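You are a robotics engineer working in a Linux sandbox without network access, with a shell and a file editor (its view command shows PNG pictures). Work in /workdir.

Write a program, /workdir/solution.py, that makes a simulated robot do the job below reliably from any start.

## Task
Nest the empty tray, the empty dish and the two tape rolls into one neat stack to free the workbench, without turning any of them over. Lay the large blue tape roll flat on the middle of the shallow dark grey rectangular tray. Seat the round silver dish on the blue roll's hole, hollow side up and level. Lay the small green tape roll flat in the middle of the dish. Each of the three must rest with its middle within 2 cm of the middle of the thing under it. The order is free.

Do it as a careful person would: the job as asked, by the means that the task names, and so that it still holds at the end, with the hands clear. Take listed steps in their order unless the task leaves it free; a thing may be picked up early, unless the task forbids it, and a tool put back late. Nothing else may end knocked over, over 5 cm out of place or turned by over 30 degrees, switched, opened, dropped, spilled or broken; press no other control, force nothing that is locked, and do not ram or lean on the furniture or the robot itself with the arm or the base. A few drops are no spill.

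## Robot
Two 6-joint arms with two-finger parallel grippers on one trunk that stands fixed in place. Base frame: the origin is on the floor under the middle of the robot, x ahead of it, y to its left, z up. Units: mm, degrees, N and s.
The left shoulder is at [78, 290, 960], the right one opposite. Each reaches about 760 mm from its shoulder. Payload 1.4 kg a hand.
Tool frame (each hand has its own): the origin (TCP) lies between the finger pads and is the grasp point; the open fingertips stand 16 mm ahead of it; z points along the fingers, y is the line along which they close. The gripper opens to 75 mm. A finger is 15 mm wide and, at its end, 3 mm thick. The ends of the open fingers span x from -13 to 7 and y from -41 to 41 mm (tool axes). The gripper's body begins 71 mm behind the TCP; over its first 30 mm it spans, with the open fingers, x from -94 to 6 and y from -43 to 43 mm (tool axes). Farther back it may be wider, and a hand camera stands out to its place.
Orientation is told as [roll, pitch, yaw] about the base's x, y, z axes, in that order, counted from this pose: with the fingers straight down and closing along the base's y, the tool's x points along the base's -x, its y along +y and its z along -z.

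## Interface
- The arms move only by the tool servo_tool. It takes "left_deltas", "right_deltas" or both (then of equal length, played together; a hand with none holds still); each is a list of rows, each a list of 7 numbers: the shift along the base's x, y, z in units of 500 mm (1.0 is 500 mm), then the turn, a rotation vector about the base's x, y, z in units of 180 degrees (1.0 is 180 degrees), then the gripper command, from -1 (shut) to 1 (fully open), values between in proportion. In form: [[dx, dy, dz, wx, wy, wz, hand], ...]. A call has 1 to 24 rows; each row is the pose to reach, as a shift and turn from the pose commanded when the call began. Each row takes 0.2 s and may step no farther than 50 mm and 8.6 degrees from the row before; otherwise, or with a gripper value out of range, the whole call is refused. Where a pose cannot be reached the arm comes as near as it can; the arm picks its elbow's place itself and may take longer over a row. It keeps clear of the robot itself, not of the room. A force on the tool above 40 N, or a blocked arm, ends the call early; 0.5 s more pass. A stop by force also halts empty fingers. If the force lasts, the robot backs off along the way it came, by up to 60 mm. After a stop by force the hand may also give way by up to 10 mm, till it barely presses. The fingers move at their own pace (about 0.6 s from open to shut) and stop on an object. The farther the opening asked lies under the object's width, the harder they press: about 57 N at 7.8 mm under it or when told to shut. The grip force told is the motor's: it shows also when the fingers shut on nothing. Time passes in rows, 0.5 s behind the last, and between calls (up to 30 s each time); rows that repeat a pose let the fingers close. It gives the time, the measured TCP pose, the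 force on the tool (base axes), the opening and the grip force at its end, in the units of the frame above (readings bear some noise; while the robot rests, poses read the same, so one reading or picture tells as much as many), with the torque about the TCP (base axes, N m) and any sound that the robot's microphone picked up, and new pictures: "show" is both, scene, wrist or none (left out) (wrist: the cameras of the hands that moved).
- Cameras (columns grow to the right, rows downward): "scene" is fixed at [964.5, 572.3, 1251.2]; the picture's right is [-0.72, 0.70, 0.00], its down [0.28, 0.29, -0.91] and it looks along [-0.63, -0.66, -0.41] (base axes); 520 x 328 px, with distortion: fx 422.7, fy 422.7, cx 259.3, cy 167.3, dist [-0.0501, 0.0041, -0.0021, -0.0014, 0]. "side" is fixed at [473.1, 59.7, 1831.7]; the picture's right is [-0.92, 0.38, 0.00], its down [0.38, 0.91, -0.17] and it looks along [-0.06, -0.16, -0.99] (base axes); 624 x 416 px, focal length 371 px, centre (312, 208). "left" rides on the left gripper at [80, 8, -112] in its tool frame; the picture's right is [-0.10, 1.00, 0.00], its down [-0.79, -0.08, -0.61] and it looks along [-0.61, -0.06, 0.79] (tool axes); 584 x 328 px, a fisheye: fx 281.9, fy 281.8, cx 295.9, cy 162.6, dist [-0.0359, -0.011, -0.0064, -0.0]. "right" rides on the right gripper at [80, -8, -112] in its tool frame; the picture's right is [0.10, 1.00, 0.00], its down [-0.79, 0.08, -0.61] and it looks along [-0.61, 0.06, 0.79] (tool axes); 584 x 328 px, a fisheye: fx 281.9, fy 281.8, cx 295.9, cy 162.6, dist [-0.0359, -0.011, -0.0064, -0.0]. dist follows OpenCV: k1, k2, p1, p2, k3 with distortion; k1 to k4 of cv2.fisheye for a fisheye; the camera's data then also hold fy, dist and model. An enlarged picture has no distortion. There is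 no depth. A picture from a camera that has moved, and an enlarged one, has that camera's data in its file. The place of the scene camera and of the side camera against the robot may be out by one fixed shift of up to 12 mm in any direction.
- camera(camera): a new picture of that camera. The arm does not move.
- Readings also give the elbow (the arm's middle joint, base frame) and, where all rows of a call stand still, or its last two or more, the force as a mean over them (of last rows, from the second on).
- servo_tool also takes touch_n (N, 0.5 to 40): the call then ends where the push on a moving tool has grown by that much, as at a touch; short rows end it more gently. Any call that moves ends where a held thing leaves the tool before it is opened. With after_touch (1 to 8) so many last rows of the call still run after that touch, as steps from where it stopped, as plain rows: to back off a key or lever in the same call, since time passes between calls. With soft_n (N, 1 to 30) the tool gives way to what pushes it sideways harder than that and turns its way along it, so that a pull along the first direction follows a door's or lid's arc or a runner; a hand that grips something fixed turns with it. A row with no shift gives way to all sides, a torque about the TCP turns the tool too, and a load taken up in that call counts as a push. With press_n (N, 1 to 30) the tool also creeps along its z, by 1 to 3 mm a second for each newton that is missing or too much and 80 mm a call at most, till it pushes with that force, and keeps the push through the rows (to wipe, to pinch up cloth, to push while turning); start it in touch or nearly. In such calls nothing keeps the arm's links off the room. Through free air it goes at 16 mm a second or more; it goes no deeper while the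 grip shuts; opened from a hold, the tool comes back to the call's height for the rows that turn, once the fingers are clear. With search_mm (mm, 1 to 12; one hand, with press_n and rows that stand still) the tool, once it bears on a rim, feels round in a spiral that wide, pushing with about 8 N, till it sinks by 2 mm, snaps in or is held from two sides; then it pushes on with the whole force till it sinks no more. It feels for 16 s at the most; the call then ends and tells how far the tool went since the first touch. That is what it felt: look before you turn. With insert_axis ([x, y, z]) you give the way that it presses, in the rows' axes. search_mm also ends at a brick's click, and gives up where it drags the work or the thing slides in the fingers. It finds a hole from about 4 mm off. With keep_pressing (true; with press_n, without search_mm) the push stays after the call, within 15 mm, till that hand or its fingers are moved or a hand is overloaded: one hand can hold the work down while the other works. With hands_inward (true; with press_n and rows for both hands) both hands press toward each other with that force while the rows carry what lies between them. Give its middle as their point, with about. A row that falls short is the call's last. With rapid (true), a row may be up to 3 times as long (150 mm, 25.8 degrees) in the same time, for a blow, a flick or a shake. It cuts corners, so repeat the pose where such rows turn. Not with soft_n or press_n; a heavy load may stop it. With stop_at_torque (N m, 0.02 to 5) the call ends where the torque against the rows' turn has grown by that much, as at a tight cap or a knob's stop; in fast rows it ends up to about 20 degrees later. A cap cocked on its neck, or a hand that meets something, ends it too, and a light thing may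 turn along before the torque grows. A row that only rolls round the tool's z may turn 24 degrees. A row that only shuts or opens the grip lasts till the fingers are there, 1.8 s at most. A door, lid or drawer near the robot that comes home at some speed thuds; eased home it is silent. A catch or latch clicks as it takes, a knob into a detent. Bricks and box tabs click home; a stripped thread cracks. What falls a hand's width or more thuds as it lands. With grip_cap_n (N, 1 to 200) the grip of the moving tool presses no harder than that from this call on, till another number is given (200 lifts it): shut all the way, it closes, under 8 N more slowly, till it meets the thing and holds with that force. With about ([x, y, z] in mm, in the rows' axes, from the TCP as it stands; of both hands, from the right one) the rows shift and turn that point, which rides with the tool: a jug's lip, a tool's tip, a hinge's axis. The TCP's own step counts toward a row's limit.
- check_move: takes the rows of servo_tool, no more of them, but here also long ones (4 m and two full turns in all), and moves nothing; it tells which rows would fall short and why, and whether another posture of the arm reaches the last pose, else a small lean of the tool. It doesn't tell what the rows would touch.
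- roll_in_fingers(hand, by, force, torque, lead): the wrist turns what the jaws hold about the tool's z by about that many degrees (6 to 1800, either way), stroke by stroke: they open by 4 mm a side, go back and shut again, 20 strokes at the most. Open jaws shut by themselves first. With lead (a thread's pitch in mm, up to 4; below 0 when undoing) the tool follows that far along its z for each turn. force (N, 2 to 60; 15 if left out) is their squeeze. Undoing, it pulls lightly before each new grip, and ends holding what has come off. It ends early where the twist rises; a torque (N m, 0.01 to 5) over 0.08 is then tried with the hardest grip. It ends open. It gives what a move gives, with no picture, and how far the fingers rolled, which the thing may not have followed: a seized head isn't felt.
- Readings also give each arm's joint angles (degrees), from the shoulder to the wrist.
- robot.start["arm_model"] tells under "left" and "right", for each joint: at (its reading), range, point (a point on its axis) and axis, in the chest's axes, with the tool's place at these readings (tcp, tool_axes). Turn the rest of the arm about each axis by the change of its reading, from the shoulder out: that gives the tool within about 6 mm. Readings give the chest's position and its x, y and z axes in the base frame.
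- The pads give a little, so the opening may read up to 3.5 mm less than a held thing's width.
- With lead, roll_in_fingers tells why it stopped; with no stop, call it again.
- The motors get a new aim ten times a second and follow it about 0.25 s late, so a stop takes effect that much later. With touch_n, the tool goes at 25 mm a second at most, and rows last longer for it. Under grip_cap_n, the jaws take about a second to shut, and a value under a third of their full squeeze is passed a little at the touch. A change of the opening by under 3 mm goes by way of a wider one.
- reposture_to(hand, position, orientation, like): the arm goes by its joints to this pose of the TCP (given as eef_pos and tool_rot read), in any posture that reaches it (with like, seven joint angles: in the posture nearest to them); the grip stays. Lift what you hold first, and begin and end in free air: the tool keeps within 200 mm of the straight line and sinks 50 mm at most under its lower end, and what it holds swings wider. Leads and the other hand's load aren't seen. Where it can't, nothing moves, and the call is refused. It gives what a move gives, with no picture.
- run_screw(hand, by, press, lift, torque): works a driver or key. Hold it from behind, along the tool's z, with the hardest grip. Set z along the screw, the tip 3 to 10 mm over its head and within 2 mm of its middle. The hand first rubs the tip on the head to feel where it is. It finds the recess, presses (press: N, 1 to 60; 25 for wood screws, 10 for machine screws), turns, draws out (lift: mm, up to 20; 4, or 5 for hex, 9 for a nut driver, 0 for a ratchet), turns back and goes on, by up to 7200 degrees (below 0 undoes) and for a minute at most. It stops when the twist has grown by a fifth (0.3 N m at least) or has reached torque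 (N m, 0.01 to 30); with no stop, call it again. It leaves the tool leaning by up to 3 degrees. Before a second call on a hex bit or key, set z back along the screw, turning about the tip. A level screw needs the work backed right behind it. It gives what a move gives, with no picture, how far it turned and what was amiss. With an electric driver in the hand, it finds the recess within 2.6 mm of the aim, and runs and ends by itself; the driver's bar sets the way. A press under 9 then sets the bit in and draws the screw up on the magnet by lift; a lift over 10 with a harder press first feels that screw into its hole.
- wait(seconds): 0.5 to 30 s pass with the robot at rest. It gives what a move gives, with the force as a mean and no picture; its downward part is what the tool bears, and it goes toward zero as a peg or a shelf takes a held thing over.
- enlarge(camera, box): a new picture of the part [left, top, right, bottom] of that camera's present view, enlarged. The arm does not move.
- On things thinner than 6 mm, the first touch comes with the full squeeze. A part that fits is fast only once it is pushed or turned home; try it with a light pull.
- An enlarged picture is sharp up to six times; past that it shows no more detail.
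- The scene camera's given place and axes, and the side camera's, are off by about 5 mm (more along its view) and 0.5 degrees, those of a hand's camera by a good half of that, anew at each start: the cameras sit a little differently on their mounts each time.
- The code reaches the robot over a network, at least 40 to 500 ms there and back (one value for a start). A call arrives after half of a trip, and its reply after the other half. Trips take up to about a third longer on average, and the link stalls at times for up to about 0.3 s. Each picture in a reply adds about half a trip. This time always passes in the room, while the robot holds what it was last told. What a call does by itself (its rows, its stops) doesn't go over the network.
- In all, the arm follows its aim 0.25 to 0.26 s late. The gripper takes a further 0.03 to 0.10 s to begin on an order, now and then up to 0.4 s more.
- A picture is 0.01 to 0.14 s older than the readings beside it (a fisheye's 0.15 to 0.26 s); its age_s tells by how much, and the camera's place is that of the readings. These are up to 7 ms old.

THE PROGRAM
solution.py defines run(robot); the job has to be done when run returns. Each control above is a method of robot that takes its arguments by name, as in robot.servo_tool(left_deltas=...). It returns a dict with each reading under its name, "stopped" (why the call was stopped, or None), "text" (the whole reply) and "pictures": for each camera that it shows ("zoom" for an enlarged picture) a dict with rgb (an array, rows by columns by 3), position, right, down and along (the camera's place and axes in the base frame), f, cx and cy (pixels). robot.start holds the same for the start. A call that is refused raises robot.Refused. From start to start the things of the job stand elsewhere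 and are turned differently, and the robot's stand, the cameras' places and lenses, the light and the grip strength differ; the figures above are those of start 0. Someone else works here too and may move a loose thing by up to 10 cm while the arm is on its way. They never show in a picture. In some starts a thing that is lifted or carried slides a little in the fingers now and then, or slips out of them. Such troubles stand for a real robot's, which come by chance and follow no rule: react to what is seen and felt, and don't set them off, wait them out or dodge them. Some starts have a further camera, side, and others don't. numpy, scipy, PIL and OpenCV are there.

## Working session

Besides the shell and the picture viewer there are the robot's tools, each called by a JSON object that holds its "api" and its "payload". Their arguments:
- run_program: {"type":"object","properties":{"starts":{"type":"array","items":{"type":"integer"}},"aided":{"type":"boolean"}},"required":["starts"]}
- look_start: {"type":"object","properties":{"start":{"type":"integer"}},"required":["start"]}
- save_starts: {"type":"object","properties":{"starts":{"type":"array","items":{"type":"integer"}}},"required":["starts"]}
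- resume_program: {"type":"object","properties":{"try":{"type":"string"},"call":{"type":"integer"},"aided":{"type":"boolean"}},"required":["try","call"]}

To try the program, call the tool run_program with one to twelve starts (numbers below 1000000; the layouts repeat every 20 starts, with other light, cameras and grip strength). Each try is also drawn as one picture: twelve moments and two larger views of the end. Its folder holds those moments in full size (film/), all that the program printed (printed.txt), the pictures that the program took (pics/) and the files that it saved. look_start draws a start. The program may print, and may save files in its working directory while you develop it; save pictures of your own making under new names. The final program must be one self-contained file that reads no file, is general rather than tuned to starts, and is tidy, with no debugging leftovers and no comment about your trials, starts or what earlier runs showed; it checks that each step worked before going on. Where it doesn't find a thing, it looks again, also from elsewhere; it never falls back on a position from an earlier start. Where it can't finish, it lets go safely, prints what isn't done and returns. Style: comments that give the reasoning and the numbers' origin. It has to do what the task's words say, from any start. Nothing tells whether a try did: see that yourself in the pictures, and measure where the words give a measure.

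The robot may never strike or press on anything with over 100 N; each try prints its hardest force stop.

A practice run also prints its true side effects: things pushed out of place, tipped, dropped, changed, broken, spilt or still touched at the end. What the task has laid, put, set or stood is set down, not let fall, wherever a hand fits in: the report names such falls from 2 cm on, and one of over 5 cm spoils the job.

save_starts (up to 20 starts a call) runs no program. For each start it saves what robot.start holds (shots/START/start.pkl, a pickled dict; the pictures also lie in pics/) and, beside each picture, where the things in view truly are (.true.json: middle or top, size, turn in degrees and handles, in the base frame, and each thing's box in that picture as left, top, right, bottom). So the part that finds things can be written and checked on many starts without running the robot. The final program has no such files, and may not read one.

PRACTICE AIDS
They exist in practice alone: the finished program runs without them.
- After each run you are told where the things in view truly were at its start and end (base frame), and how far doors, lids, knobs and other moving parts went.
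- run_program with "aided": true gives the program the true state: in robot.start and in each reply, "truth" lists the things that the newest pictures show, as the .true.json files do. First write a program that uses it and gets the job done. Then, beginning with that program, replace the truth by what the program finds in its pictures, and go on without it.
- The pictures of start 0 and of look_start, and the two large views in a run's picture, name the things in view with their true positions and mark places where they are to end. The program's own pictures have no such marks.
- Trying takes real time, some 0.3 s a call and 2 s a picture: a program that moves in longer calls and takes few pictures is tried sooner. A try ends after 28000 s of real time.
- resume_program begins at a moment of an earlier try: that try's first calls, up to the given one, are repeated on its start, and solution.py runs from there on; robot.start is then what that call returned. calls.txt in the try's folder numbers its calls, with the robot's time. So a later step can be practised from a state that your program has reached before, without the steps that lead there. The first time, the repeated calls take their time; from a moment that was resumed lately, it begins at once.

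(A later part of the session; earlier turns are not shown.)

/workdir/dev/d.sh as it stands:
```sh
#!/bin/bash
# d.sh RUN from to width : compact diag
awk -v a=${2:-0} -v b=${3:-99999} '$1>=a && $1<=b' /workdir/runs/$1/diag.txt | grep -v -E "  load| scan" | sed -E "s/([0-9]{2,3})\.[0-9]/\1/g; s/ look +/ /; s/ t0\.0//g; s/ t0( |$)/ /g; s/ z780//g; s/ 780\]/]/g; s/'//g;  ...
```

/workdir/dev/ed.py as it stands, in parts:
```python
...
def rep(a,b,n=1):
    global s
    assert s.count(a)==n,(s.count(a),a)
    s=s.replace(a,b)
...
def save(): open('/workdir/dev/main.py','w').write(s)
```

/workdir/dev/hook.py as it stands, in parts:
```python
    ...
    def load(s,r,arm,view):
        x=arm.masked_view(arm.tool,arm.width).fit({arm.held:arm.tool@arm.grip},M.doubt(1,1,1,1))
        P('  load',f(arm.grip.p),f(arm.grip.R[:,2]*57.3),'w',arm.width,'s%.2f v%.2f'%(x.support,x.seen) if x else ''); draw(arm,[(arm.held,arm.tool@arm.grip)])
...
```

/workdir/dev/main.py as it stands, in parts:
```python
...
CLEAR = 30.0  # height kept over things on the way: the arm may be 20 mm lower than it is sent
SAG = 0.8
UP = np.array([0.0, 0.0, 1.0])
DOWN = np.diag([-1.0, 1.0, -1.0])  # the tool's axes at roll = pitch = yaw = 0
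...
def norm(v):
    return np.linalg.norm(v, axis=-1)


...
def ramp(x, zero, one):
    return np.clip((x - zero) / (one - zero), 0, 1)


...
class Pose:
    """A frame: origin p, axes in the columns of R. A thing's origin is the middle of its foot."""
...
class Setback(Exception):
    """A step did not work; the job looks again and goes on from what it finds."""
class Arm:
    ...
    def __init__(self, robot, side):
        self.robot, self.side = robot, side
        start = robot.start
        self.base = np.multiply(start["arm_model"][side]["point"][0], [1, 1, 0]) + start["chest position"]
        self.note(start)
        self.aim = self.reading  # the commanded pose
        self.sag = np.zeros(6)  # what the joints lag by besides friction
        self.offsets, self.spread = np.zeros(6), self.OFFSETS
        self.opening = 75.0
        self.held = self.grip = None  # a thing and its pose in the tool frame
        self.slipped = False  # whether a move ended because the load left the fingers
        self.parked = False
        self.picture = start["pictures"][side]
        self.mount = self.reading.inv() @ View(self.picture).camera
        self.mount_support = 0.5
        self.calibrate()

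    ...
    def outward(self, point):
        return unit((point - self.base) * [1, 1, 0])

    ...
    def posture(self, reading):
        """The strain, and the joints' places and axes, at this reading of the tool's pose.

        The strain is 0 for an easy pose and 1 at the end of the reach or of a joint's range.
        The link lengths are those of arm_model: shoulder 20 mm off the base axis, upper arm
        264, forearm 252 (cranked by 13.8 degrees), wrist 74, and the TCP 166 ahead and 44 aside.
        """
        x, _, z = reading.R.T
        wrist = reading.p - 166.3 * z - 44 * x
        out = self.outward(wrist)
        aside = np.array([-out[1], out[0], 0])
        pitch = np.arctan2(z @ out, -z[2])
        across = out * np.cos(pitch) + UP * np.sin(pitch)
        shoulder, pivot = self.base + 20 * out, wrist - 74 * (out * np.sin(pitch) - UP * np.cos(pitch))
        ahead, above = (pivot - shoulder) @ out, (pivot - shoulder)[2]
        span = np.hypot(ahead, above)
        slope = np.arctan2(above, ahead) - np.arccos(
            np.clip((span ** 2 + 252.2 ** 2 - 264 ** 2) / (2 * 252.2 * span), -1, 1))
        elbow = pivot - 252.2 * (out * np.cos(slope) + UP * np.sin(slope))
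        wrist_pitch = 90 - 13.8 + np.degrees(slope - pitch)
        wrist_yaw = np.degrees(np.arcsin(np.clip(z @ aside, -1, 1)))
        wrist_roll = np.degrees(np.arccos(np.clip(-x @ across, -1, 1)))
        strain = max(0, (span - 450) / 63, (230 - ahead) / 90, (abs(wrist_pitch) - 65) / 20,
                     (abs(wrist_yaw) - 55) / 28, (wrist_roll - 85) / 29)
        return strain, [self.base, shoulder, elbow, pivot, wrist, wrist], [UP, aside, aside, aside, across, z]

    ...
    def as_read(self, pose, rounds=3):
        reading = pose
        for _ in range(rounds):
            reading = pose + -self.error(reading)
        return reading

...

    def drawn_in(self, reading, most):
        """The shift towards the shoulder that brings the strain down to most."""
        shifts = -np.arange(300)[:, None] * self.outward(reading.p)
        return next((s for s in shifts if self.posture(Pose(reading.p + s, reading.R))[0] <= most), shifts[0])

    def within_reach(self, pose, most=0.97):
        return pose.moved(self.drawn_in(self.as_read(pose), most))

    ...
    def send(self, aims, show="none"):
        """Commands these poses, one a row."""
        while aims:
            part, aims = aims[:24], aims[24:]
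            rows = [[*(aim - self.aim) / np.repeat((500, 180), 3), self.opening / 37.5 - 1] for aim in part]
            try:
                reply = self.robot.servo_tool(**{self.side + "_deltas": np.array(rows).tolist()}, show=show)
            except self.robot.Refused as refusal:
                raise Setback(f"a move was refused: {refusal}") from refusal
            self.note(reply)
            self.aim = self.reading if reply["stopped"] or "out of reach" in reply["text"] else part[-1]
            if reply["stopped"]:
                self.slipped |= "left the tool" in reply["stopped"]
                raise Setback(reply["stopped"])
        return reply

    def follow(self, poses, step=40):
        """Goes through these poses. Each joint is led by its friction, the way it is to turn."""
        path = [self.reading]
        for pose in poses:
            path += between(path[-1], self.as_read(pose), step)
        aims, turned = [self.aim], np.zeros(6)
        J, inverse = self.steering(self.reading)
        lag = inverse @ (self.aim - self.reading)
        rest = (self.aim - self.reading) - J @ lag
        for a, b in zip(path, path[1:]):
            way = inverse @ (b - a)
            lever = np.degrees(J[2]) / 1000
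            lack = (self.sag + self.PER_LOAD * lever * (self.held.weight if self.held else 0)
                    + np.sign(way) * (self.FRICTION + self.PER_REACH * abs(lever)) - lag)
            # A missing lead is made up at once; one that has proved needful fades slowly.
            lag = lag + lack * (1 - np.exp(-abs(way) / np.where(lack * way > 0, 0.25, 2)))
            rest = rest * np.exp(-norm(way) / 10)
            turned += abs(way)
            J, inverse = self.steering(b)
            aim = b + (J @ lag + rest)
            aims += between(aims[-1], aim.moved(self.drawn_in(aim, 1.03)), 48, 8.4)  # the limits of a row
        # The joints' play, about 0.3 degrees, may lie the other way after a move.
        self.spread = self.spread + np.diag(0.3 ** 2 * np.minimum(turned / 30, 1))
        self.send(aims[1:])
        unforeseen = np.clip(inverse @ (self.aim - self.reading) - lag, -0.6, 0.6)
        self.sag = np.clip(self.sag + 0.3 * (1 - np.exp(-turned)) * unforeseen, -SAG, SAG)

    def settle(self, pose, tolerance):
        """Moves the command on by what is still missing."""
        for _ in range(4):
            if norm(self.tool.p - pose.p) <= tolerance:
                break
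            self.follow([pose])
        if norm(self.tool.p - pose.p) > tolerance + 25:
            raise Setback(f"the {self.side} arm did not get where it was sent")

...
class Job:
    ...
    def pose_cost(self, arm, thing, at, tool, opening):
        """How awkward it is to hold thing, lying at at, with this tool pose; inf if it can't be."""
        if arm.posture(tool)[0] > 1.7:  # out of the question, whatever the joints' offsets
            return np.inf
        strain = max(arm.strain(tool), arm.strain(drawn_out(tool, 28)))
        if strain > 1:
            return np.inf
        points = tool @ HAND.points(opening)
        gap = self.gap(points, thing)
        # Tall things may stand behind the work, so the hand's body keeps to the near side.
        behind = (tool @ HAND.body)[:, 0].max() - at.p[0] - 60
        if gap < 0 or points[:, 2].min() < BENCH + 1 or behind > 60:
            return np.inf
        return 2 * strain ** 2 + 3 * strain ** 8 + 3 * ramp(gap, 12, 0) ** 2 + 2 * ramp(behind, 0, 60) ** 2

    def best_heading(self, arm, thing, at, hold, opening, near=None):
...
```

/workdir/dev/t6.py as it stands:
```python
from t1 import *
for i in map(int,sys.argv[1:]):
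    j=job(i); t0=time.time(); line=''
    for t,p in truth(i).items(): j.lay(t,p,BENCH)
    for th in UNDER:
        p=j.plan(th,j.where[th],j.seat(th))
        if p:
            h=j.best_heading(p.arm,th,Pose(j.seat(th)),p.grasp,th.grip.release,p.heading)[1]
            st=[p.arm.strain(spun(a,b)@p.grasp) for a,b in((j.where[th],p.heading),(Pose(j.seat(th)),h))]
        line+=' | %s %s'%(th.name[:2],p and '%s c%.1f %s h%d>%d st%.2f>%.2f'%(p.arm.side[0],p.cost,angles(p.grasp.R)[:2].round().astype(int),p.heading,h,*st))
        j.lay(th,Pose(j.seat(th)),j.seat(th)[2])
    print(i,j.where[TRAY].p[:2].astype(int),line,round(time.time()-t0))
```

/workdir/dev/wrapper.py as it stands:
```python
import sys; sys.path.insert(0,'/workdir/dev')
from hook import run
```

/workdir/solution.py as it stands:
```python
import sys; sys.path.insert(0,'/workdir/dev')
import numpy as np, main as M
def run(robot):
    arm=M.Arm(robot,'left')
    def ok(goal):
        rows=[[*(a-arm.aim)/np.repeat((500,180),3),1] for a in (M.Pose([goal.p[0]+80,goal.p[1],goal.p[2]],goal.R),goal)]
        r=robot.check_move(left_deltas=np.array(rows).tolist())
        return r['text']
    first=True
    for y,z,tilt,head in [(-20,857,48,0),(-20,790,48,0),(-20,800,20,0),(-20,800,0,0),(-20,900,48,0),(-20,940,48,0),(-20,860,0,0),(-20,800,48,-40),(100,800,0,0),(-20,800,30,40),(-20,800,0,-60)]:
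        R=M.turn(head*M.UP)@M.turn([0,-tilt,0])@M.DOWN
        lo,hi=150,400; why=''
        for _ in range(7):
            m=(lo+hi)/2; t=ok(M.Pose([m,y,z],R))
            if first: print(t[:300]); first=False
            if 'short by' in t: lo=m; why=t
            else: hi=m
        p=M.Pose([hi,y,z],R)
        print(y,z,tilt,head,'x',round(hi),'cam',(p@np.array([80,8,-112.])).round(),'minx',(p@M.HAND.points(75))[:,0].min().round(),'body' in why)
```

```bash
cd /workdir/dev && cp wrapper.py ../solution.py && cat ed.py && python3 - <<'E'
from ed import *
rep('''SAG = 0.8
''','')
rep('''        self.sag = np.clip(self.sag + 0.3 * (1 - np.exp(-turned)) * unforeseen, -SAG, SAG)
''','''        self.sag = np.clip(self.sag + 0.3 * (1 - np.exp(-turned)) * unforeseen, -0.8, 0.8)
''')
rep('''        unforeseen = np.clip(''','''        # What is left is learnt slowly and within bounds, lest a touch be taken for sag.
        unforeseen = np.clip(''')
rep('''        strain = max(0, (span - 450) / 63, (230 - ahead) / 90, (abs(wrist_pitch) - 65) / 20,
                     (abs(wrist_yaw) - 55) / 28, (wrist_roll - 85) / 29)
''','''        # check_move has the hand's camera meet the robot's cross beam behind x = 187, below z = 960.
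        to_beam = (reading @ [80, 0, -112] - [187, np.inf, 960]).max()
        strain = max(0, (span - 450) / 63, (230 - ahead) / 90, (abs(wrist_pitch) - 65) / 20,
                     (abs(wrist_yaw) - 55) / 28, (wrist_roll - 85) / 29, (50 - to_beam) / 35)
''')
rep('''        The strain is 0 for an easy pose and 1 at the end of the reach or of a joint's range.
''','''        The strain is 0 for an easy pose and 1 at the end of the reach, a joint's range or the room.
''')
rep('''    def drawn_in(self, reading, most):
        """The shift towards the shoulder that brings the strain down to most."""
        shifts = -np.arange(300)[:, None] * self.outward(reading.p)
''','''    def relief(self, reading, most):
        """The least shift to or from the shoulder that brings the strain down to most."""
        shifts = np.outer(sorted(range(-300, 100), key=abs), self.outward(reading.p))
''')
rep('self.drawn_in(self.as_read(pose), most)','self.relief(self.as_read(pose), most)')
rep('self.drawn_in(aim, 1.03)','self.relief(aim, 1.03)')
rep('''        self.parked = False
        self.picture''','''        self.blocked = []  # poses that the hand could not get to
        self.parked = False
        self.picture''')
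rep('''            if reply["stopped"]:
                self.slipped |= "left the tool" in reply["stopped"]
                raise''','''            if reply["stopped"]:
                if "left the tool" in reply["stopped"]:
                    self.slipped = True
                else:
                    self.blocked.append(self.tool)
                raise''')
rep('''            raise Setback(f"the {self.side} arm did not get where it was sent")''','''            self.blocked.append(pose)
            raise Setback(f"the {self.side} arm did not get where it was sent")''')
rep('''        return 2 * strain ** 2 + 3 * strain ** 8 + 3 * ramp(gap, 12, 0) ** 2 + 2 * ramp(behind, 0, 60) ** 2
''','''        tried = sum(np.exp(-norm((tool - pose) / np.repeat((100, 15), 3)) ** 2) for pose in arm.blocked)
        return (2 * strain ** 2 + 3 * strain ** 8 + 3 * ramp(gap, 12, 0) ** 2
                + 2 * ramp(behind, 0, 60) ** 2 + 2 * tried)
''')
save()
E
python3 t6.py 17 10 12 | cut -c1-200; ./d.sh 013_start10 0 400 170 | head -70
```

```text
s=open('/workdir/dev/main.py').read()
def rep(a,b,n=1):
    global s
    assert s.count(a)==n,(s.count(a),a)
    s=s.replace(a,b)
def cut(a,b,new):
    global s
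    assert s.count(a)==1,(s.count(a),a)
    i=s.index(a); j=s.index(b,i); s=s[:i]+new+s[j:]
def save(): open('/workdir/dev/main.py','w').write(s)
17 [646  25]  | bl r c2.9 [  0 -50] h0>24 st0.00>0.59 | di l c0.7 [-31  -9] h16>56 st0.00>0.03 | gr l c2.5 [  0 -46] h-48>-24 st0.00>0.55 2
10 [640  43]  | bl r c2.9 [  0 -50] h32>48 st0.18>0.56 | di l c0.7 [-31  -9] h24>48 st0.00>0.00 | gr l c2.0 [  0 -46] h0>-24 st0.00>0.34 1
12 [694  34]  | bl None | di l c1.4 [-32 -27] h0>40 st0.00>0.36 | gr l c10.9 [  0 -50] h0>-176 st0.00>5.89 2
3 l F de[-5.3 1.8 0.5 -1.5] t:91/59/1.2 | tr [640 37] T[640 43] 
3 SHIFT blue roll right cost 2.9 [0.0 -50 0.0] head 32 None
6 r F de[22 2.7 -5.4 -0.5] b:97/88/1.7 | bl [698 -126] T[686 -125] 
6 SETBACK the right arm reaches less far than planned
7 SHIFT blue roll right cost 3.0 [0.0 -50 0.0] head 32 [480. 80. 780.]
9 r F de[-0.9 -0.0 -0.0 0.0] b:95/100/0.4 | bl [697 -130] T[686 -125] 
13 r C de[-1.7 0.0 0.0 -0.1] b:92/94/1.0 | bl [700 -127] T[686 -125] 
15 r C de[0.3 0.1 -0.2 0.1] b:89/96/0.6 | bl [702 -126] T[686 -125] 
20 r C de[0.2 0.0 -0.0 -0.0] b:67/96/0.2 | bl [702 -125] T[686 -125] 
34 let go [1.6 -50 31] strain 0.00 trim [-0.9 -1.2 -2.8] F [1.6, 1.7, 0.2]
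40 r F de[-0.3 -0.1 0.1 -0.0] b:98/100/0.2 | bl [473 81 783] t0.7 T[462 94] 
40 SHIFT blue roll left cost 1.7 [0.0 -42 0.0] head 0 None
43 l F de[0.6 1.4 -0.1 -0.0] b:98/100/1.2 | bl [459 84] T[462 94] 
47 l C de[0.2 0.1 0.0 -0.0] b:98/93/0.3 | bl [461 87] T[462 94] 
49 l C de[-0.3 0.0 0.0 0.0] b:98/89/0.4 | bl [461 88] T[462 94] 
54 l C de[0.1 -0.0 0.1 -0.0] b:94/87/0.2 | bl [460 87] T[462 94] 
57 SETBACK stopped in row 1 (left hand): the held thing left the tool; the commanded pose is now the measured one
61 survey [465 83 807] {bl: [460 89]t1T[459 94] t0}
63 l F de[0.0 -0.0 0.0 -0.0] b:97/81/0.1 | bl [459 89] t0.7 T[459 94] 
63 SHIFT blue roll left cost 1.8 [0.0 -42 0.0] head 0 None
65 l F de[-2.1 -0.1 0.6 0.2] b:98/100/1.1 | bl [460 90] T[459 94] 
69 l C de[0.4 -0.1 -0.0 0.1] b:98/93/0.4 | bl [458 87] T[459 94] 
74 l C de[-0.0 -0.0 -0.1 -0.1] b:98/87/0.3 | bl [458 87] T[459 94] 
78 SETBACK stopped in row 8 (left hand): the held thing left the tool; the commanded pose is now the measured one
82 survey [598 108 829] {bl: [519 105 782]t1T[518 110] t0}
84 l F de[0.0 0.0 0.0 0.0] b:98/83/0.1 | bl [518 105 782] t1.0 T[518 110] 
84 SHIFT blue roll left cost 1.9 [0.0 -42 0.0] head 0 None
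86 l F de[-3.6 -0.0 0.8 0.0] b:98/100/1.0 | bl [520 109] T[518 110] 
90 l C de[-0.8 0.0 0.1 0.1] b:99/91/0.5 | bl [518 106] T[518 110] 
94 l C de[-0.2 -0.0 0.0 -0.0] b:97/87/0.2 | bl [518 105] T[518 110] 
99 l F de[0.6 0.0 -0.2 -0.3] t:93/63/0.2 | tr [651 76] T[649 80] | H bl [600 111 827] t3.1 T[598 115] z822 t3
103 l C de[-1.3 0.0 0.1 -0.1] t:100/47/0.5 | tr [651 77] T[649 80] | H bl [650 77 802] t0.6 T[649 79] z801 t1
107 let go [0.1 -39 24] strain 0.56 trim [2.0 0.8 -6.3] F [-6.7, 3.3, 0.2]
111 l F de[1.8 -0.1 -0.5 0.2] t+b:89/193/0.5 t:93/87/0.9 b:97/100/0.7 | bl [649 73 789] t0.9 T[650 80] z786 
111 SHIFT dish left cost 0.7 [-31 -9.0 2.8] head 24 None
113 l F de[0.5 -0.4 0.1 0.1] d:82/100/1.0 | di [509 376] T[510 368] 
118 l C de[-0.4 -0.1 0.1 0.0] d:82/83/0.3 | di [509 374] T[510 368] 
123 l C de[-0.1 -0.1 0.0 0.0] d:82/79/0.2 | di [510 374] T[510 368] 
128 l F de[-2.3 0.3 0.3 -0.6] t+b:88/101/0.8 | bl [650 77 786] T[650 80] z786 | H di [659 46 837] t0.1 T[658 48] z837 t1
131 l C de[-0.5 0.1 0.1 -0.0] t+b:89/68/0.5 | bl [650 79 786] T[650 80] z786 | H di [647 78 819] t0.5 T[647 79] z819 t1
134 l C de[0.3 0.1 -0.0 -0.0] t+b:93/68/0.3 | bl [650 79 786] T[650 80] z786 | H di [650 79 819] t0.2 T[649 79] z820 t1
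137 let go [-27 -9.8 50] strain 0.02 trim [7.7 -1.9 1.3] F [-4.9, 0.9, -0.7]
141 l F de[1.2 -0.1 -0.2 0.3] t+b+d:88/178/0.4 t+b:90/88/0.5 d:77/95/0.4 | di [648 74 811] t0.7 T[649 80] z811 
141 SHIFT green roll left cost 1.8 [0.0 -46 0.0] head 0 None
143 l F de[-0.9 0.3 -0.1 0.1] g:97/100/0.7 | gr [424 -65] T[428 -56] 
147 l C de[-0.6 0.1 -0.1 0.1] g:97/100/0.8 | gr [425 -65] T[428 -56] 
151 l C de[-0.2 0.0 -0.1 -0.1] g:90/94/0.7 | gr [426 -64] T[428 -56] 
156 l F de[1.2 -0.1 -0.0 -0.3] t+b+d:92/115/0.5 | di [648 78 811] T[649 80] z811 | H gr [619 1.3 868] t0.2 T[620 4.0] z869 
161 l C de[1.1 -0.1 -0.0 0.1] t+b+d:93/103/0.8 | di [648 78 811] T[649 80] z811 | H gr [649 79 846] t0.1 T[649 80] z847 
168 let go [0.2 -46 -16] strain 0.06 trim [0.3 0.0 -9.9] F [-1.1, 0.9, 0.8]
172 l F de[0.7 0.0 -0.1 0.1] t+b+d+g:97/272/0.9 t+b+d:93/159/0.6 g:97/100/0.3 | gr [650 77 816] t1.1 T[648 81] z817 
173 cpu 23
```

View /workdir/runs/013_start10/film.png

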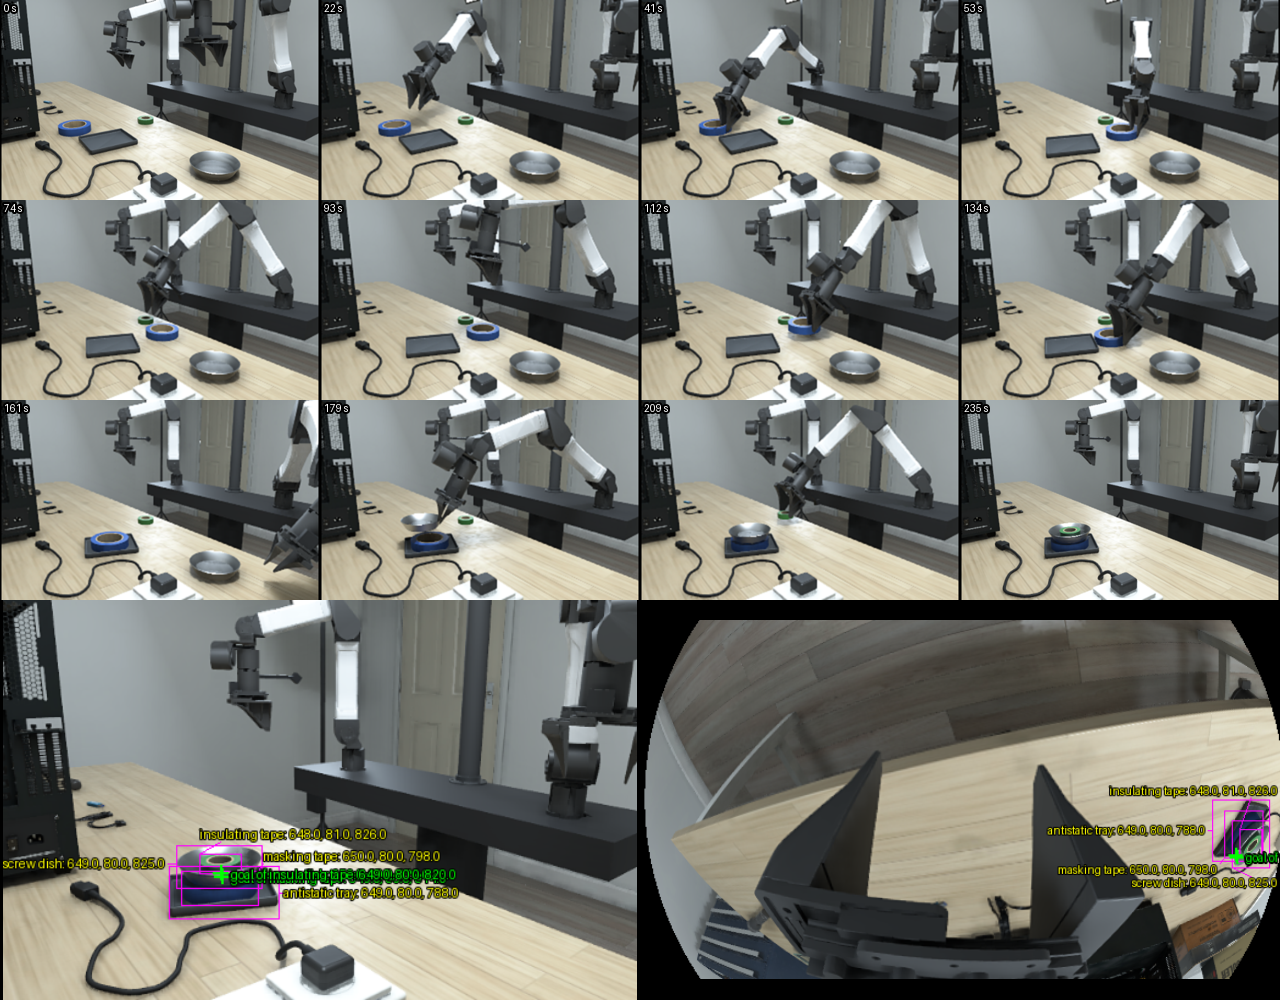

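```bash
cd /workdir/dev && awk '$1>=20 && $1<=36' ../runs/013_start10/moves.txt | cut -c1-120; python3 - <<'E'
import pickle, numpy as np, main as M
from scipy.spatial.transform import Rotation
L=pickle.load(open('../runs/013_start10/log.pkl','rb'))
for i in range(15,41):
    r=L[i][2]
    T={x['name'][:4]:(x['centre'],x.get('turn'),x.get('tilt')) for x in r.get('truth',[]) if x['name'] in('antistatic tray','masking tape')}
    R=Rotation.from_euler('xyz',r['right_tool_rot'],degrees=True).as_matrix()@M.DOWN
    p=M.Pose(r['right_eef_pos'],R)
    print(i,r['t'],r['right_eef_pos'],'cam',(p@[80,-8,-112]).round(),r['right_wrist_force'],T if r.get('pictures') else '')
E
```

```text
22 r pick by [0.0 0.0 24.0] miss [-0.7 -0.2 -7.5 -0.2 0.8 -0.0] st 0.79 [0.0 -0.3 0.1 -0.5 0.0 -0.1] 
24 r fly by [-219.4 207.6 8.3] miss [-3.8 -0.2 -0.7 -0.1 0.2 0.2] st 0.00 [-0.1 -0.2 -0.1 -0.4 -0.0 -0.1] 
25 r ease by [0.0 0.0 -5.0] miss [2.0 1.7 2.9 0.6 -0.5 0.0] st 0.00 [-0.1 -0.2 -0.1 -0.3 -0.0 -0.1] 
26 r ease by [-2.0 -1.7 -5.0] miss [0.6 -1.4 -2.3 -0.1 0.1 -0.2] st 0.00 [-0.1 -0.2 -0.1 -0.3 -0.0 -0.1] 
27 r ease by [-0.6 1.4 -5.0] miss [0.3 1.5 3.2 0.3 -0.2 0.0] st 0.00 [-0.1 -0.1 -0.1 -0.3 -0.0 -0.1] 
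28 r ease by [-0.3 -1.5 -5.0] miss [0.8 0.8 0.1 0.2 -0.1 -0.0] st 0.00 [-0.1 -0.1 -0.1 -0.3 -0.0 -0.1] 
29 r ease by [-0.8 -0.8 -5.0] miss [0.6 -0.5 0.6 0.1 -0.2 -0.2] st 0.00 [-0.1 -0.1 -0.1 -0.2 -0.0 -0.1] 
30 r ease by [-0.6 0.5 -5.0] miss [0.1 -0.4 -0.2 -0.1 0.0 0.1] st 0.00 [-0.1 -0.1 -0.1 -0.2 -0.0 -0.1] 
31 r ease by [-0.1 0.4 -5.0] miss [0.3 1.3 3.5 0.2 -0.1 0.2] st 0.00 [-0.1 -0.1 -0.1 -0.3 -0.0 -0.1] 
32 r ease by [-0.3 -1.3 -5.0] miss [2.4 2.1 5.3 0.6 -0.5 -0.1] st 0.00 [-0.1 -0.0 -0.1 -0.2 -0.0 -0.1] 
33 r ease by [-2.4 -2.1 -5.0] miss [2.1 2.4 5.0 0.6 -0.6 -0.1] st 0.00 [-0.1 -0.0 -0.1 -0.2 -0.0 -0.1] 
34 r set_down by [0.0 0.0 1.0] miss [-0.1 0.2 -0.5 0.1 -0.0 0.1] st 0.00 [-0.1 -0.0 -0.1 -0.2 -0.0 -0.1] 
36 r let_go by [0.5 -0.7 36.0] miss [1.1 0.2 -1.4 -0.1 0.2 -0.2] st 0.00 [-0.1 -0.2 0.0 -0.3 -0.0 -0.1] 
15 35.4 [672.2, -91.0, 808.1] cam [ 562. -171.  833.] [-0.5, -0.9, 0.9] {'mask': ([686.0, -125.0, 792.0], None, 0), 'anti': ([640.0, 43.0, 788.0], None, 0)}
16 36.4 [674.3, -89.3, 804.1] cam [ 565. -169.  828.] [5.2, 0.7, 0.9] 
17 37.3 [673.5, -89.0, 798.0] cam [ 564. -168.  823.] [5.8, 1.3, 0.2] 
18 38.0 [671.6, -90.3, 788.6] cam [ 562. -169.  814.] [7.4, 2.1, 0.1] 
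19 38.8 [671.9, -89.4, 780.0] cam [ 562. -169.  806.] [-1.9, -1.4, 2.2] 
20 39.5 [671.9, -89.4, 780.1] cam [ 562. -169.  806.] [-1.5, -0.3, 1.8] {'mask': ([686.0, -125.0, 792.0], None, 0), 'anti': ([640.0, 43.0, 788.0], None, 0)}
21 41.3 [672.7, -89.0, 780.3] cam [ 563. -169.  805.] [-1.0, -0.6, 1.5] 
22 42.5 [672.0, -89.2, 797.1] cam [ 563. -169.  824.] [3.2, 1.0, -3.6] 
23 43.2 [673.0, -88.7, 802.2] cam [ 563. -169.  828.] [5.4, 1.8, -2.8] {'mask': ([681.0, -127.0, 814.0], None, 1), 'anti': ([640.0, 43.0, 788.0], None, 0)}
24 47.0 [449.8, 118.7, 810.7] cam [340.  40. 837.] [0.8, -0.2, -0.5] 
25 47.8 [451.8, 120.4, 808.3] cam [342.  41. 833.] [0.7, -0.3, 1.2] 
26 48.6 [450.4, 117.3, 801.4] cam [340.  39. 828.] [-4.8, -5.6, -0.1] 
27 49.5 [450.1, 120.2, 799.4] cam [340.  41. 825.] [2.5, 1.9, 0.4] 
28 50.2 [450.6, 119.5, 794.6] cam [341.  40. 820.] [0.2, 0.3, 1.1] 
29 51.0 [450.4, 118.2, 790.3] cam [340.  39. 816.] [1.1, 1.3, 0.8] 
30 51.9 [449.9, 118.3, 785.2] cam [340.  39. 812.] [1.2, 2.5, -0.5] 
31 52.6 [450.1, 120.0, 783.6] cam [340.  40. 809.] [-4.4, -4.8, 2.8] 
32 53.4 [452.2, 120.8, 783.7] cam [342.  42. 808.] [-2.1, -3.7, 3.8] 
33 54.2 [451.9, 121.1, 783.7] cam [342.  42. 808.] [-1.0, -0.9, 4.0] 
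34 54.9 [451.8, 121.3, 784.1] cam [342.  42. 808.] [1.6, 1.7, 0.2] 
35 56.5 [452.0, 120.9, 783.9] cam [342.  41. 808.] [1.6, 1.7, 0.9] 
36 58.0 [453.6, 120.4, 818.3] cam [343.  41. 843.] [-0.6, 0.5, -1.8] 
37 60.2 [405.4, 15.0, 893.3] cam [ 347.  -50. 1000.] [9.6, 9.6, 3.0] 
38 61.0 [410.2, 20.3, 909.4] cam [ 348.  -50. 1010.] [4.8, 5.9, 2.1] 
39 61.8 [406.0, 16.6, 902.3] cam [ 345.  -51. 1006.] [3.0, 2.1, 1.5] 
40 62.5 [405.8, 16.5, 902.0] cam [ 345.  -51. 1006.] [1.1, 0.1, 0.9] {'mask': ([462.0, 94.0, 792.0], None, 0), 'anti': ([645.0, 81.0, 788.0], None, 0)}
```

```bash
cd /workdir/dev && python3 - <<'E'
import pickle, numpy as np
L=pickle.load(open('../runs/013_start10/log.pkl','rb'))
print((np.array(L[24][1]['right_deltas'])[:,:3]*500).round().tolist())
for i in (23,40):
  print([x for x in L[i][2]['truth'] if x['name']=='antistatic tray'])
print(L[24][2]['text'][-600:])
E
./d.sh 013_start18 0 60 190
```

```text
[[1.0, 0.0, 11.0], [-17.0, 17.0, 21.0], [-34.0, 33.0, 20.0], [-51.0, 49.0, 20.0], [-68.0, 65.0, 20.0], [-85.0, 81.0, 19.0], [-103.0, 97.0, 19.0], [-120.0, 114.0, 19.0], [-137.0, 130.0, 19.0], [-154.0, 146.0, 19.0], [-171.0, 162.0, 18.0], [-188.0, 178.0, 18.0], [-206.0, 193.0, 18.0], [-223.0, 210.0, 18.0], [-225.0, 208.0, -11.0]]
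[{'name': 'antistatic tray', 'centre': [640.0, 43.0, 788.0], 'size': [128.0, 152.0, 16.0], 'yaw': 85.0, 'tilt': 0, 'foot_top_z': [780.0, 796.0]}]
[{'name': 'antistatic tray', 'centre': [645.0, 81.0, 788.0], 'size': [128.0, 152.0, 16.0], 'yaw': 68.0, 'tilt': 0, 'foot_top_z': [780.0, 796.0]}]
07, 0.0, 0.0]
left_width: 75.0
left_grip_force: 0.0
left_joint angles: [-33.4, -0.8, 0.0, 104.8, 75.2, 89.0, -11.7]
left_elbow: [72.9, 309.0, 1224.1]
right_eef_pos: [449.8, 118.7, 810.7]
right_tool_rot: [-2.4, -43.6, 34.4]
right_wrist_force: [0.8, -0.2, -0.5]
right_ft_torque: [-0.04, 0.13, 0.12]
right_width: 19.5
right_grip_force: 56.3
right_joint angles: [49.9, 49.3, 0.0, 81.9, 6.8, 102.9, 11.5]
right_elbow: [202.0, -131.9, 1132.1]
right joints allow a turn about the tool's z of: [100.0, -130.0]
chest position: [0.0, -0.1, 960.2]
chest axes: [[1.0, 0.0, 0.0], [0.0, 1.0, 0.0], [0.0, 0.0, 1.0]]
3 l F de[2.8 -1.3 -1.5 -1.4] t:93/79/0.7 | tr [565 29] T[560 27] 
3 SHIFT blue roll right cost 1.0 [0.0 -38 0.0] head 0 None
6 r F de[1.1 -1.5 -0.4 1.3] b:98/100/0.9 | bl [603 -252] T[605 -252] 
10 r C NO de[0.2 -0.0 0.0 -0.0] b:- | bl [603 -252] T[656 -179] 
10 SETBACK the blue roll is not where it was
13 survey [603 -252] {bl: [654 -172 778]t1T[656 -179] t0}
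15 r F de[-0.2 -0.0 0.1 0.0] b:91/90/0.1 | bl [656 -175 778] t1.0 T[656 -179] 
15 SHIFT blue roll right cost 1.2 [0.0 -42 0.0] head -8 None
17 r F de[-0.2 -0.1 0.1 0.1] b:95/100/0.2 | bl [656 -182] T[656 -179] 
22 r C de[-0.3 0.0 -0.0 -0.1] b:95/93/0.3 | bl [656 -180] T[656 -179] 
26 r C de[-0.4 0.0 -0.0 -0.2] b:93/87/0.7 | bl [656 -179] T[656 -179] 
31 r F de[-0.6 -0.1 0.0 -0.9] t:96/62/0.2 | tr [561 25] T[560 27] | H bl [550 -25 824] t0.2 T[549 -23] z823 
36 r C de[-0.7 -0.0 0.1 0.1] t:100/56/0.1 | tr [561 25] T[560 27] | H bl [561 24 804] t0.1 T[559 28] z802 t1
43 let go [0.7 -43 7.7] strain 0.00 trim [-3.1 -1.5 -8.5] F [1.0, 0.5, 1.9]
47 r F de[1.2 0.1 -0.7 -0.2] t+b:88/175/0.6 t:87/62/0.8 b:88/100/0.4 | bl [560 30 788] t1.7 T[561 29] z786 
47 SHIFT dish left cost 0.7 [-31 -9.0 2.8] head 16 None
50 l F de[4.0 -0.8 -1.4 -0.5] d:74/95/1.7 | di [374 292] T[375 298] 
54 l C de[-0.1 -0.0 -0.0 -0.0] d:76/84/0.1 | di [374 292] T[375 298] 
58 l C de[-0.3 -0.1 0.1 0.0] d:83/79/0.3 | di [375 293] T[375 298] 
```

{"api": "run_program", "payload": {"starts": [17,20,21,22,25,26,32,37], "aided": true}}

```text
start 17: the program ran to its end; ended at 228 s after 128 calls; force stops 0; side effects: none; picture: runs/015_start17/film.png
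truly, at the start (base frame, mm): masking tape middle [504.0, -235.0, 792.0], turned -168.0 degrees; antistatic tray middle [646.0, 25.0, 788.0], turned -7.0 degrees; screw dish middle [408.0, 295.0, 794.0], turned -23.0 degrees; insulating tape middle [335.0, -31.0, 789.0], turned -95.0 degrees; six-pin plug middle [610.0, -490.0, 785.0], turned -90.0 degrees; spare eight-pin plug middle [608.0, -396.0, 785.0], turned -90.0 degrees; two-pin plug middle [611.0, -506.0, 785.0], turned -90.0 degrees; spare plug lead middle [641.0, -440.0, 784.0]; usb stick middle [605.0, -615.0, 784.0], turned -160.0 degrees; spare plug lead middle [644.0, -438.0, 783.0]; spare plug lead middle [646.0, -437.0, 782.0]; spare plug lead middle [648.0, -435.0, 782.0]
truly, at the end (base frame, mm): masking tape middle [648.0, 27.0, 798.0], turned -139.0 degrees; antistatic tray middle [646.0, 25.0, 788.0], turned -7.0 degrees; screw dish middle [647.0, 27.0, 825.0], turned 18.0 degrees; insulating tape middle [648.0, 27.0, 826.0], turned -69.0 degrees; spare eight-pin plug middle [608.0, -396.0, 785.0], turned -90.0 degrees; six-pin plug middle [610.0, -490.0, 785.0], turned -90.0 degrees; two-pin plug middle [611.0, -506.0, 785.0], turned -90.0 degrees; wall plug middle [660.0, 420.0, 835.0], turned -90.0 degrees; spare plug lead middle [641.0, -440.0, 784.0]; spare plug lead middle [644.0, -438.0, 783.0]; spare plug lead middle [646.0, -437.0, 782.0]; spare plug lead middle [648.0, -435.0, 782.0]; usb stick middle [605.0, -615.0, 784.0], turned -160.0 degrees
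truly, parts that move: power supply switch turns from -12 (shut) to 12 (open) degrees: -12 at the start, -12 to -12 on the way, -12 at the end; bench socket switch turns from -12 (shut) to 12 (open) degrees: -12 at the start, -12 to -12 on the way, -12 at the end; six-pin plug latch turns from 0 (shut) to 14 (open) degrees: -0 at the start, -0 to -0 on the way, -0 at the end; spare plug latch turns from 0 (shut) to 14 (open) degrees: -0 at the start, -0 to -0 on the way, -0 at the end
Looking again: stopped in row 1 (right hand): the held thing left the tool; the commanded pose is now the measured one
The stack is complete.

start 20: the program ran to its end; ended at 166 s after 99 calls; force stops 0; side effects: none; picture: runs/015_start20/film.png
truly, at the start (base frame, mm): masking tape middle [616.0, -214.0, 792.0], turned -88.0 degrees; antistatic tray middle [615.0, 18.0, 788.0], turned 108.0 degrees; screw dish middle [487.0, 263.0, 794.0], turned 53.0 degrees; insulating tape middle [401.0, -61.0, 789.0], turned 170.0 degrees; spare eight-pin plug middle [608.0, -446.0, 785.0], turned -90.0 degrees; six-pin plug middle [610.0, -540.0, 785.0], turned -90.0 degrees; two-pin plug middle [611.0, -556.0, 785.0], turned -90.0 degrees
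truly, at the end (base frame, mm): masking tape middle [617.0, 23.0, 798.0], turned -28.0 degrees; antistatic tray middle [615.0, 18.0, 788.0], turned 108.0 degrees; screw dish middle [614.0, 23.0, 825.0], turned 78.0 degrees; insulating tape middle [613.0, 23.0, 826.0], turned 145.0 degrees; spare eight-pin plug middle [608.0, -446.0, 785.0], turned -90.0 degrees; six-pin plug middle [610.0, -540.0, 785.0], turned -90.0 degrees; two-pin plug middle [611.0, -556.0, 785.0], turned -90.0 degrees; wall plug middle [660.0, 370.0, 835.0], turned -90.0 degrees; spare plug lead middle [641.0, -490.0, 784.0]; spare plug lead middle [644.0, -488.0, 783.0]; spare plug lead middle [646.0, -487.0, 782.0]
truly, parts that move: bench socket switch turns from -12 (shut) to 12 (open) degrees: -12 at the start, -12 to -12 on the way, -12 at the end; power supply switch turns from -12 (shut) to 12 (open) degrees: -12 at the start, -12 to -12 on the way, -12 at the end; spare plug latch turns from 0 (shut) to 14 (open) degrees: -0 at the start, -0 to -0 on the way, -0 at the end
The stack is complete.

start 21: the program ran to its end; ended at 152 s after 95 calls; force stops 0; side effects: none; picture: runs/015_start21/film.png
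truly, at the start (base frame, mm): masking tape middle [564.0, -246.0, 792.0], turned -24.0 degrees; antistatic tray middle [530.0, -2.0, 788.0], turned -174.0 degrees; screw dish middle [418.0, 284.0, 794.0], turned -11.0 degrees; insulating tape middle [375.0, -156.0, 789.0], turned -130.0 degrees; six-pin plug middle [610.0, -490.0, 785.0], turned -90.0 degrees; spare plug latch middle [610.0, -396.0, 792.0], turned to -0.0 degrees (shut 0.0, open 14.0); spare eight-pin plug middle [608.0, -396.0, 785.0], turned -90.0 degrees; usb stick middle [605.0, -615.0, 784.0], turned -160.0 degrees; spare plug lead middle [641.0, -440.0, 784.0]
truly, at the end (base frame, mm): masking tape middle [532.0, -2.0, 798.0], turned 14.0 degrees; antistatic tray middle [530.0, -2.0, 788.0], turned -174.0 degrees; screw dish middle [531.0, -2.0, 825.0], turned -1.0 degrees; insulating tape middle [530.0, -1.0, 826.0], turned -106.0 degrees; spare plug latch middle [610.0, -396.0, 792.0], turned to -0.0 degrees (shut 0.0, open 14.0); spare eight-pin plug middle [608.0, -396.0, 785.0], turned -90.0 degrees; six-pin plug middle [610.0, -490.0, 785.0], turned -90.0 degrees; wall plug middle [660.0, 420.0, 835.0], turned -90.0 degrees; spare plug lead middle [641.0, -440.0, 784.0]; spare plug lead middle [644.0, -438.0, 783.0]; spare plug lead middle [646.0, -437.0, 782.0]; spare plug lead middle [648.0, -435.0, 782.0]; usb stick middle [605.0, -615.0, 784.0], turned -160.0 degrees
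truly, parts that move: spare plug latch turns from 0 (shut) to 14 (open) degrees: -0 at the start, -0 to -0 on the way, -0 at the end; six-pin plug latch turns from 0 (shut) to 14 (open) degrees: -0 at the start, -0 to -0 on the way, -0 at the end; power supply switch turns from -12 (shut) to 12 (open) degrees: -12 at the start, -12 to -12 on the way, -12 at the end; bench socket switch turns from -12 (shut) to 12 (open) degrees: -12 at the start, -12 to -12 on the way, -12 at the end
The stack is complete.

start 22: the program ran to its end; ended at 149 s after 108 calls; force stops 0; side effects: none; picture: runs/015_start22/film.png
truly, at the start (base frame, mm): masking tape middle [591.0, -165.0, 792.0], turned 128.0 degrees; antistatic tray middle [490.0, 120.0, 788.0], turned 79.0 degrees; screw dish middle [504.0, 396.0, 794.0], turned 49.0 degrees; insulating tape middle [541.0, -15.0, 789.0], turned -177.0 degrees; six-pin plug middle [610.0, -440.0, 785.0], turned -90.0 degrees; two-pin plug middle [611.0, -456.0, 785.0], turned -90.0 degrees; spare eight-pin plug middle [608.0, -346.0, 785.0], turned -90.0 degrees; usb stick middle [606.0, -565.0, 784.0], turned -160.0 degrees; spare plug lead middle [642.0, -390.0, 784.0]; spare plug lead middle [644.0, -388.0, 783.0]; spare plug lead middle [646.0, -387.0, 782.0]; spare plug lead middle [648.0, -385.0, 782.0]; mains lead middle [711.0, 257.0, 790.0]; wall plug middle [660.0, 470.0, 835.0], turned -90.0 degrees
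truly, at the end (base frame, mm): masking tape middle [491.0, 121.0, 798.0], turned 169.0 degrees; antistatic tray middle [490.0, 120.0, 788.0], turned 79.0 degrees; screw dish middle [490.0, 122.0, 825.0], turned 50.0 degrees; insulating tape middle [489.0, 122.0, 826.0], turned -177.0 degrees; six-pin plug middle [610.0, -440.0, 785.0], turned -90.0 degrees; two-pin plug middle [611.0, -456.0, 785.0], turned -90.0 degrees; spare eight-pin plug middle [608.0, -346.0, 785.0], turned -90.0 degrees; usb stick middle [606.0, -565.0, 784.0], turned -160.0 degrees; wall plug middle [660.0, 470.0, 835.0], turned -90.0 degrees; spare plug lead middle [642.0, -390.0, 784.0]; spare plug lead middle [644.0, -388.0, 783.0]; spare plug lead middle [646.0, -387.0, 782.0]; spare plug lead middle [648.0, -385.0, 782.0]
truly, parts that move: power supply switch turns from -12 (shut) to 12 (open) degrees: -12 at the start, -12 to -12 on the way, -12 at the end; spare plug latch turns from 0 (shut) to 14 (open) degrees: -0 at the start, -0 to -0 on the way, -0 at the end; six-pin plug latch turns from 0 (shut) to 14 (open) degrees: -0 at the start, -0 to -0 on the way, -0 at the end; bench socket switch turns from -12 (shut) to 12 (open) degrees: -12 at the start, -12 to -12 on the way, -12 at the end
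Looking again: the blue roll lies elsewhere than planned
The stack is complete.

start 25: the program ran to its end; ended at 150 s after 103 calls; force stops 0; side effects: none; picture: runs/015_start25/film.png
truly, at the start (base frame, mm): masking tape middle [599.0, -122.0, 792.0], turned -60.0 degrees; antistatic tray middle [386.0, 100.0, 788.0], turned 72.0 degrees; screw dish middle [384.0, 416.0, 794.0], turned 118.0 degrees; insulating tape middle [420.0, -45.0, 789.0], turned 22.0 degrees; six-pin plug middle [560.0, -440.0, 785.0], turned -90.0 degrees; two-pin plug middle [561.0, -456.0, 785.0], turned -90.0 degrees; spare eight-pin plug middle [558.0, -346.0, 785.0], turned -90.0 degrees; usb stick middle [555.0, -565.0, 784.0], turned -160.0 degrees; spare plug lead middle [591.0, -390.0, 784.0]; spare plug lead middle [594.0, -388.0, 783.0]; mains lead middle [661.0, 257.0, 790.0]; spare plug lead middle [596.0, -387.0, 782.0]; spare plug lead middle [598.0, -385.0, 782.0]; wall plug middle [610.0, 470.0, 835.0], turned -90.0 degrees
truly, at the end (base frame, mm): masking tape middle [388.0, 100.0, 798.0], turned -70.0 degrees; antistatic tray middle [386.0, 100.0, 788.0], turned 72.0 degrees; screw dish middle [386.0, 101.0, 825.0], turned 119.0 degrees; insulating tape middle [386.0, 101.0, 826.0], turned 23.0 degrees; six-pin plug middle [560.0, -440.0, 785.0], turned -90.0 degrees; two-pin plug middle [561.0, -456.0, 785.0], turned -90.0 degrees; spare eight-pin plug middle [558.0, -346.0, 785.0], turned -90.0 degrees; usb stick middle [555.0, -565.0, 784.0], turned -160.0 degrees; wall plug middle [610.0, 470.0, 835.0], turned -90.0 degrees; spare plug lead middle [591.0, -390.0, 784.0]; spare plug lead middle [594.0, -388.0, 783.0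]; spare plug lead middle [596.0, -387.0, 782.0]; spare plug lead middle [598.0, -385.0, 782.0]
truly, parts that move: power supply switch turns from -12 (shut) to 12 (open) degrees: -12 at the start, -12 to -12 on the way, -12 at the end; bench socket switch turns from -12 (shut) to 12 (open) degrees: -12 at the start, -12 to -12 on the way, -12 at the end; spare plug latch turns from 0 (shut) to 14 (open) degrees: -0 at the start, -0 to -0 on the way, -0 at the end; six-pin plug latch turns from 0 (shut) to 14 (open) degrees: -0 at the start, -0 to -0 on the way, -0 at the end
The stack is complete.

start 26: the program ran to its end; ended at 148 s after 106 calls; force stops 0; side effects: none; picture: runs/015_start26/film.png
truly, at the start (base frame, mm): masking tape middle [607.0, -229.0, 792.0], turned -59.0 degrees; antistatic tray middle [566.0, 106.0, 788.0], turned 37.0 degrees; screw dish middle [418.0, 356.0, 794.0], turned -66.0 degrees; insulating tape middle [530.0, -73.0, 789.0], turned -30.0 degrees; six-pin plug middle [660.0, -440.0, 785.0], turned -90.0 degrees; two-pin plug middle [661.0, -456.0, 785.0], turned -90.0 degrees; spare eight-pin plug middle [658.0, -346.0, 785.0], turned -90.0 degrees; usb stick middle [655.0, -565.0, 784.0], turned -160.0 degrees
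truly, at the end (base frame, mm): masking tape middle [565.0, 106.0, 798.0], turned -48.0 degrees; antistatic tray middle [565.0, 105.0, 788.0], turned 37.0 degrees; screw dish middle [567.0, 106.0, 825.0], turned -58.0 degrees; insulating tape middle [567.0, 107.0, 826.0], turned -30.0 degrees
truly, parts that move: bench socket switch turns from -12 (shut) to 12 (open) degrees: -12 at the start, -12 to -12 on the way, -12 at the end; power supply switch turns from -12 (shut) to 12 (open) degrees: -12 at the start, -12 to -12 on the way, -12 at the end; spare plug latch turns from 0 (shut) to 14 (open) degrees: -0 at the start, -0 to -0 on the way, -0 at the end; six-pin plug latch turns from 0 (shut) to 14 (open) degrees: -0 at the start, -0 to -0 on the way, -0 at the end
The stack is complete.

start 32: the program ran to its end; ended at 214 s after 140 calls; force stops 0; side effects: none; picture: runs/015_start32/film.png
truly, at the start (base frame, mm): masking tape middle [654.0, -200.0, 792.0], turned 77.0 degrees; antistatic tray middle [694.0, 34.0, 788.0], turned -96.0 degrees; screw dish middle [555.0, 204.0, 794.0], turned -19.0 degrees; insulating tape middle [439.0, 44.0, 789.0], turned 105.0 degrees
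truly, at the end (base frame, mm): masking tape middle [696.0, 35.0, 798.0], turned 62.0 degrees; antistatic tray middle [694.0, 34.0, 788.0], turned -96.0 degrees; screw dish middle [696.0, 35.0, 825.0], turned 30.0 degrees; insulating tape middle [693.0, 36.0, 826.0], turned 81.0 degrees
truly, parts that move: bench socket switch turns from -12 (shut) to 12 (open) degrees: -12 at the start, -12 to -12 on the way, -12 at the end; power supply switch turns from -12 (shut) to 12 (open) degrees: -12 at the start, -12 to -12 on the way, -12 at the end; spare plug latch turns from 0 (shut) to 14 (open) degrees: -0 at the start, -0 to -0 on the way, -0 at the end; six-pin plug latch turns from 0 (shut) to 14 (open) degrees: -0 at the start, -0 to -0 on the way, -0 at the end
The stack is complete.

start 37: the program ran to its end; ended at 150 s after 97 calls; force stops 0; side effects: none; picture: runs/015_start37/film.png
truly, at the start (base frame, mm): masking tape middle [504.0, -235.0, 792.0], turned -168.0 degrees; antistatic tray middle [646.0, 25.0, 788.0], turned -7.0 degrees; screw dish middle [408.0, 295.0, 794.0], turned -23.0 degrees; insulating tape middle [335.0, -31.0, 789.0], turned -95.0 degrees; six-pin plug middle [610.0, -490.0, 785.0], turned -90.0 degrees; spare eight-pin plug middle [608.0, -396.0, 785.0], turned -90.0 degrees; spare plug lead middle [642.0, -440.0, 784.0]; usb stick middle [606.0, -615.0, 784.0], turned -160.0 degrees; spare plug lead middle [644.0, -438.0, 783.0]; spare plug lead middle [646.0, -437.0, 782.0]; spare plug lead middle [648.0, -435.0, 782.0]
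truly, at the end (base frame, mm): masking tape middle [647.0, 27.0, 798.0], turned -141.0 degrees; antistatic tray middle [646.0, 25.0, 788.0], turned -7.0 degrees; screw dish middle [645.0, 28.0, 825.0], turned 2.0 degrees; insulating tape middle [645.0, 29.0, 826.0], turned -69.0 degrees; spare eight-pin plug middle [608.0, -396.0, 785.0], turned -90.0 degrees; six-pin plug middle [610.0, -490.0, 785.0], turned -90.0 degrees; wall plug middle [660.0, 420.0, 835.0], turned -90.0 degrees; spare plug lead middle [642.0, -440.0, 784.0]; spare plug lead middle [644.0, -438.0, 783.0]; spare plug lead middle [646.0, -437.0, 782.0]; spare plug lead middle [648.0, -435.0, 782.0]; usb stick middle [606.0, -615.0, 784.0], turned -160.0 degrees
truly, parts that move: six-pin plug latch turns from 0 (shut) to 14 (open) degrees: -0 at the start, -0 to -0 on the way, -0 at the end; spare plug latch turns from 0 (shut) to 14 (open) degrees: -0 at the start, -0 to -0 on the way, -0 at the end; power supply switch turns from -12 (shut) to 12 (open) degrees: -12 at the start, -12 to -12 on the way, -12 at the end; bench socket switch turns from -12 (shut) to 12 (open) degrees: -12 at the start, -12 to -12 on the way, -12 at the end
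Looking again: the dish lies elsewhere than planned
The stack is complete.
```

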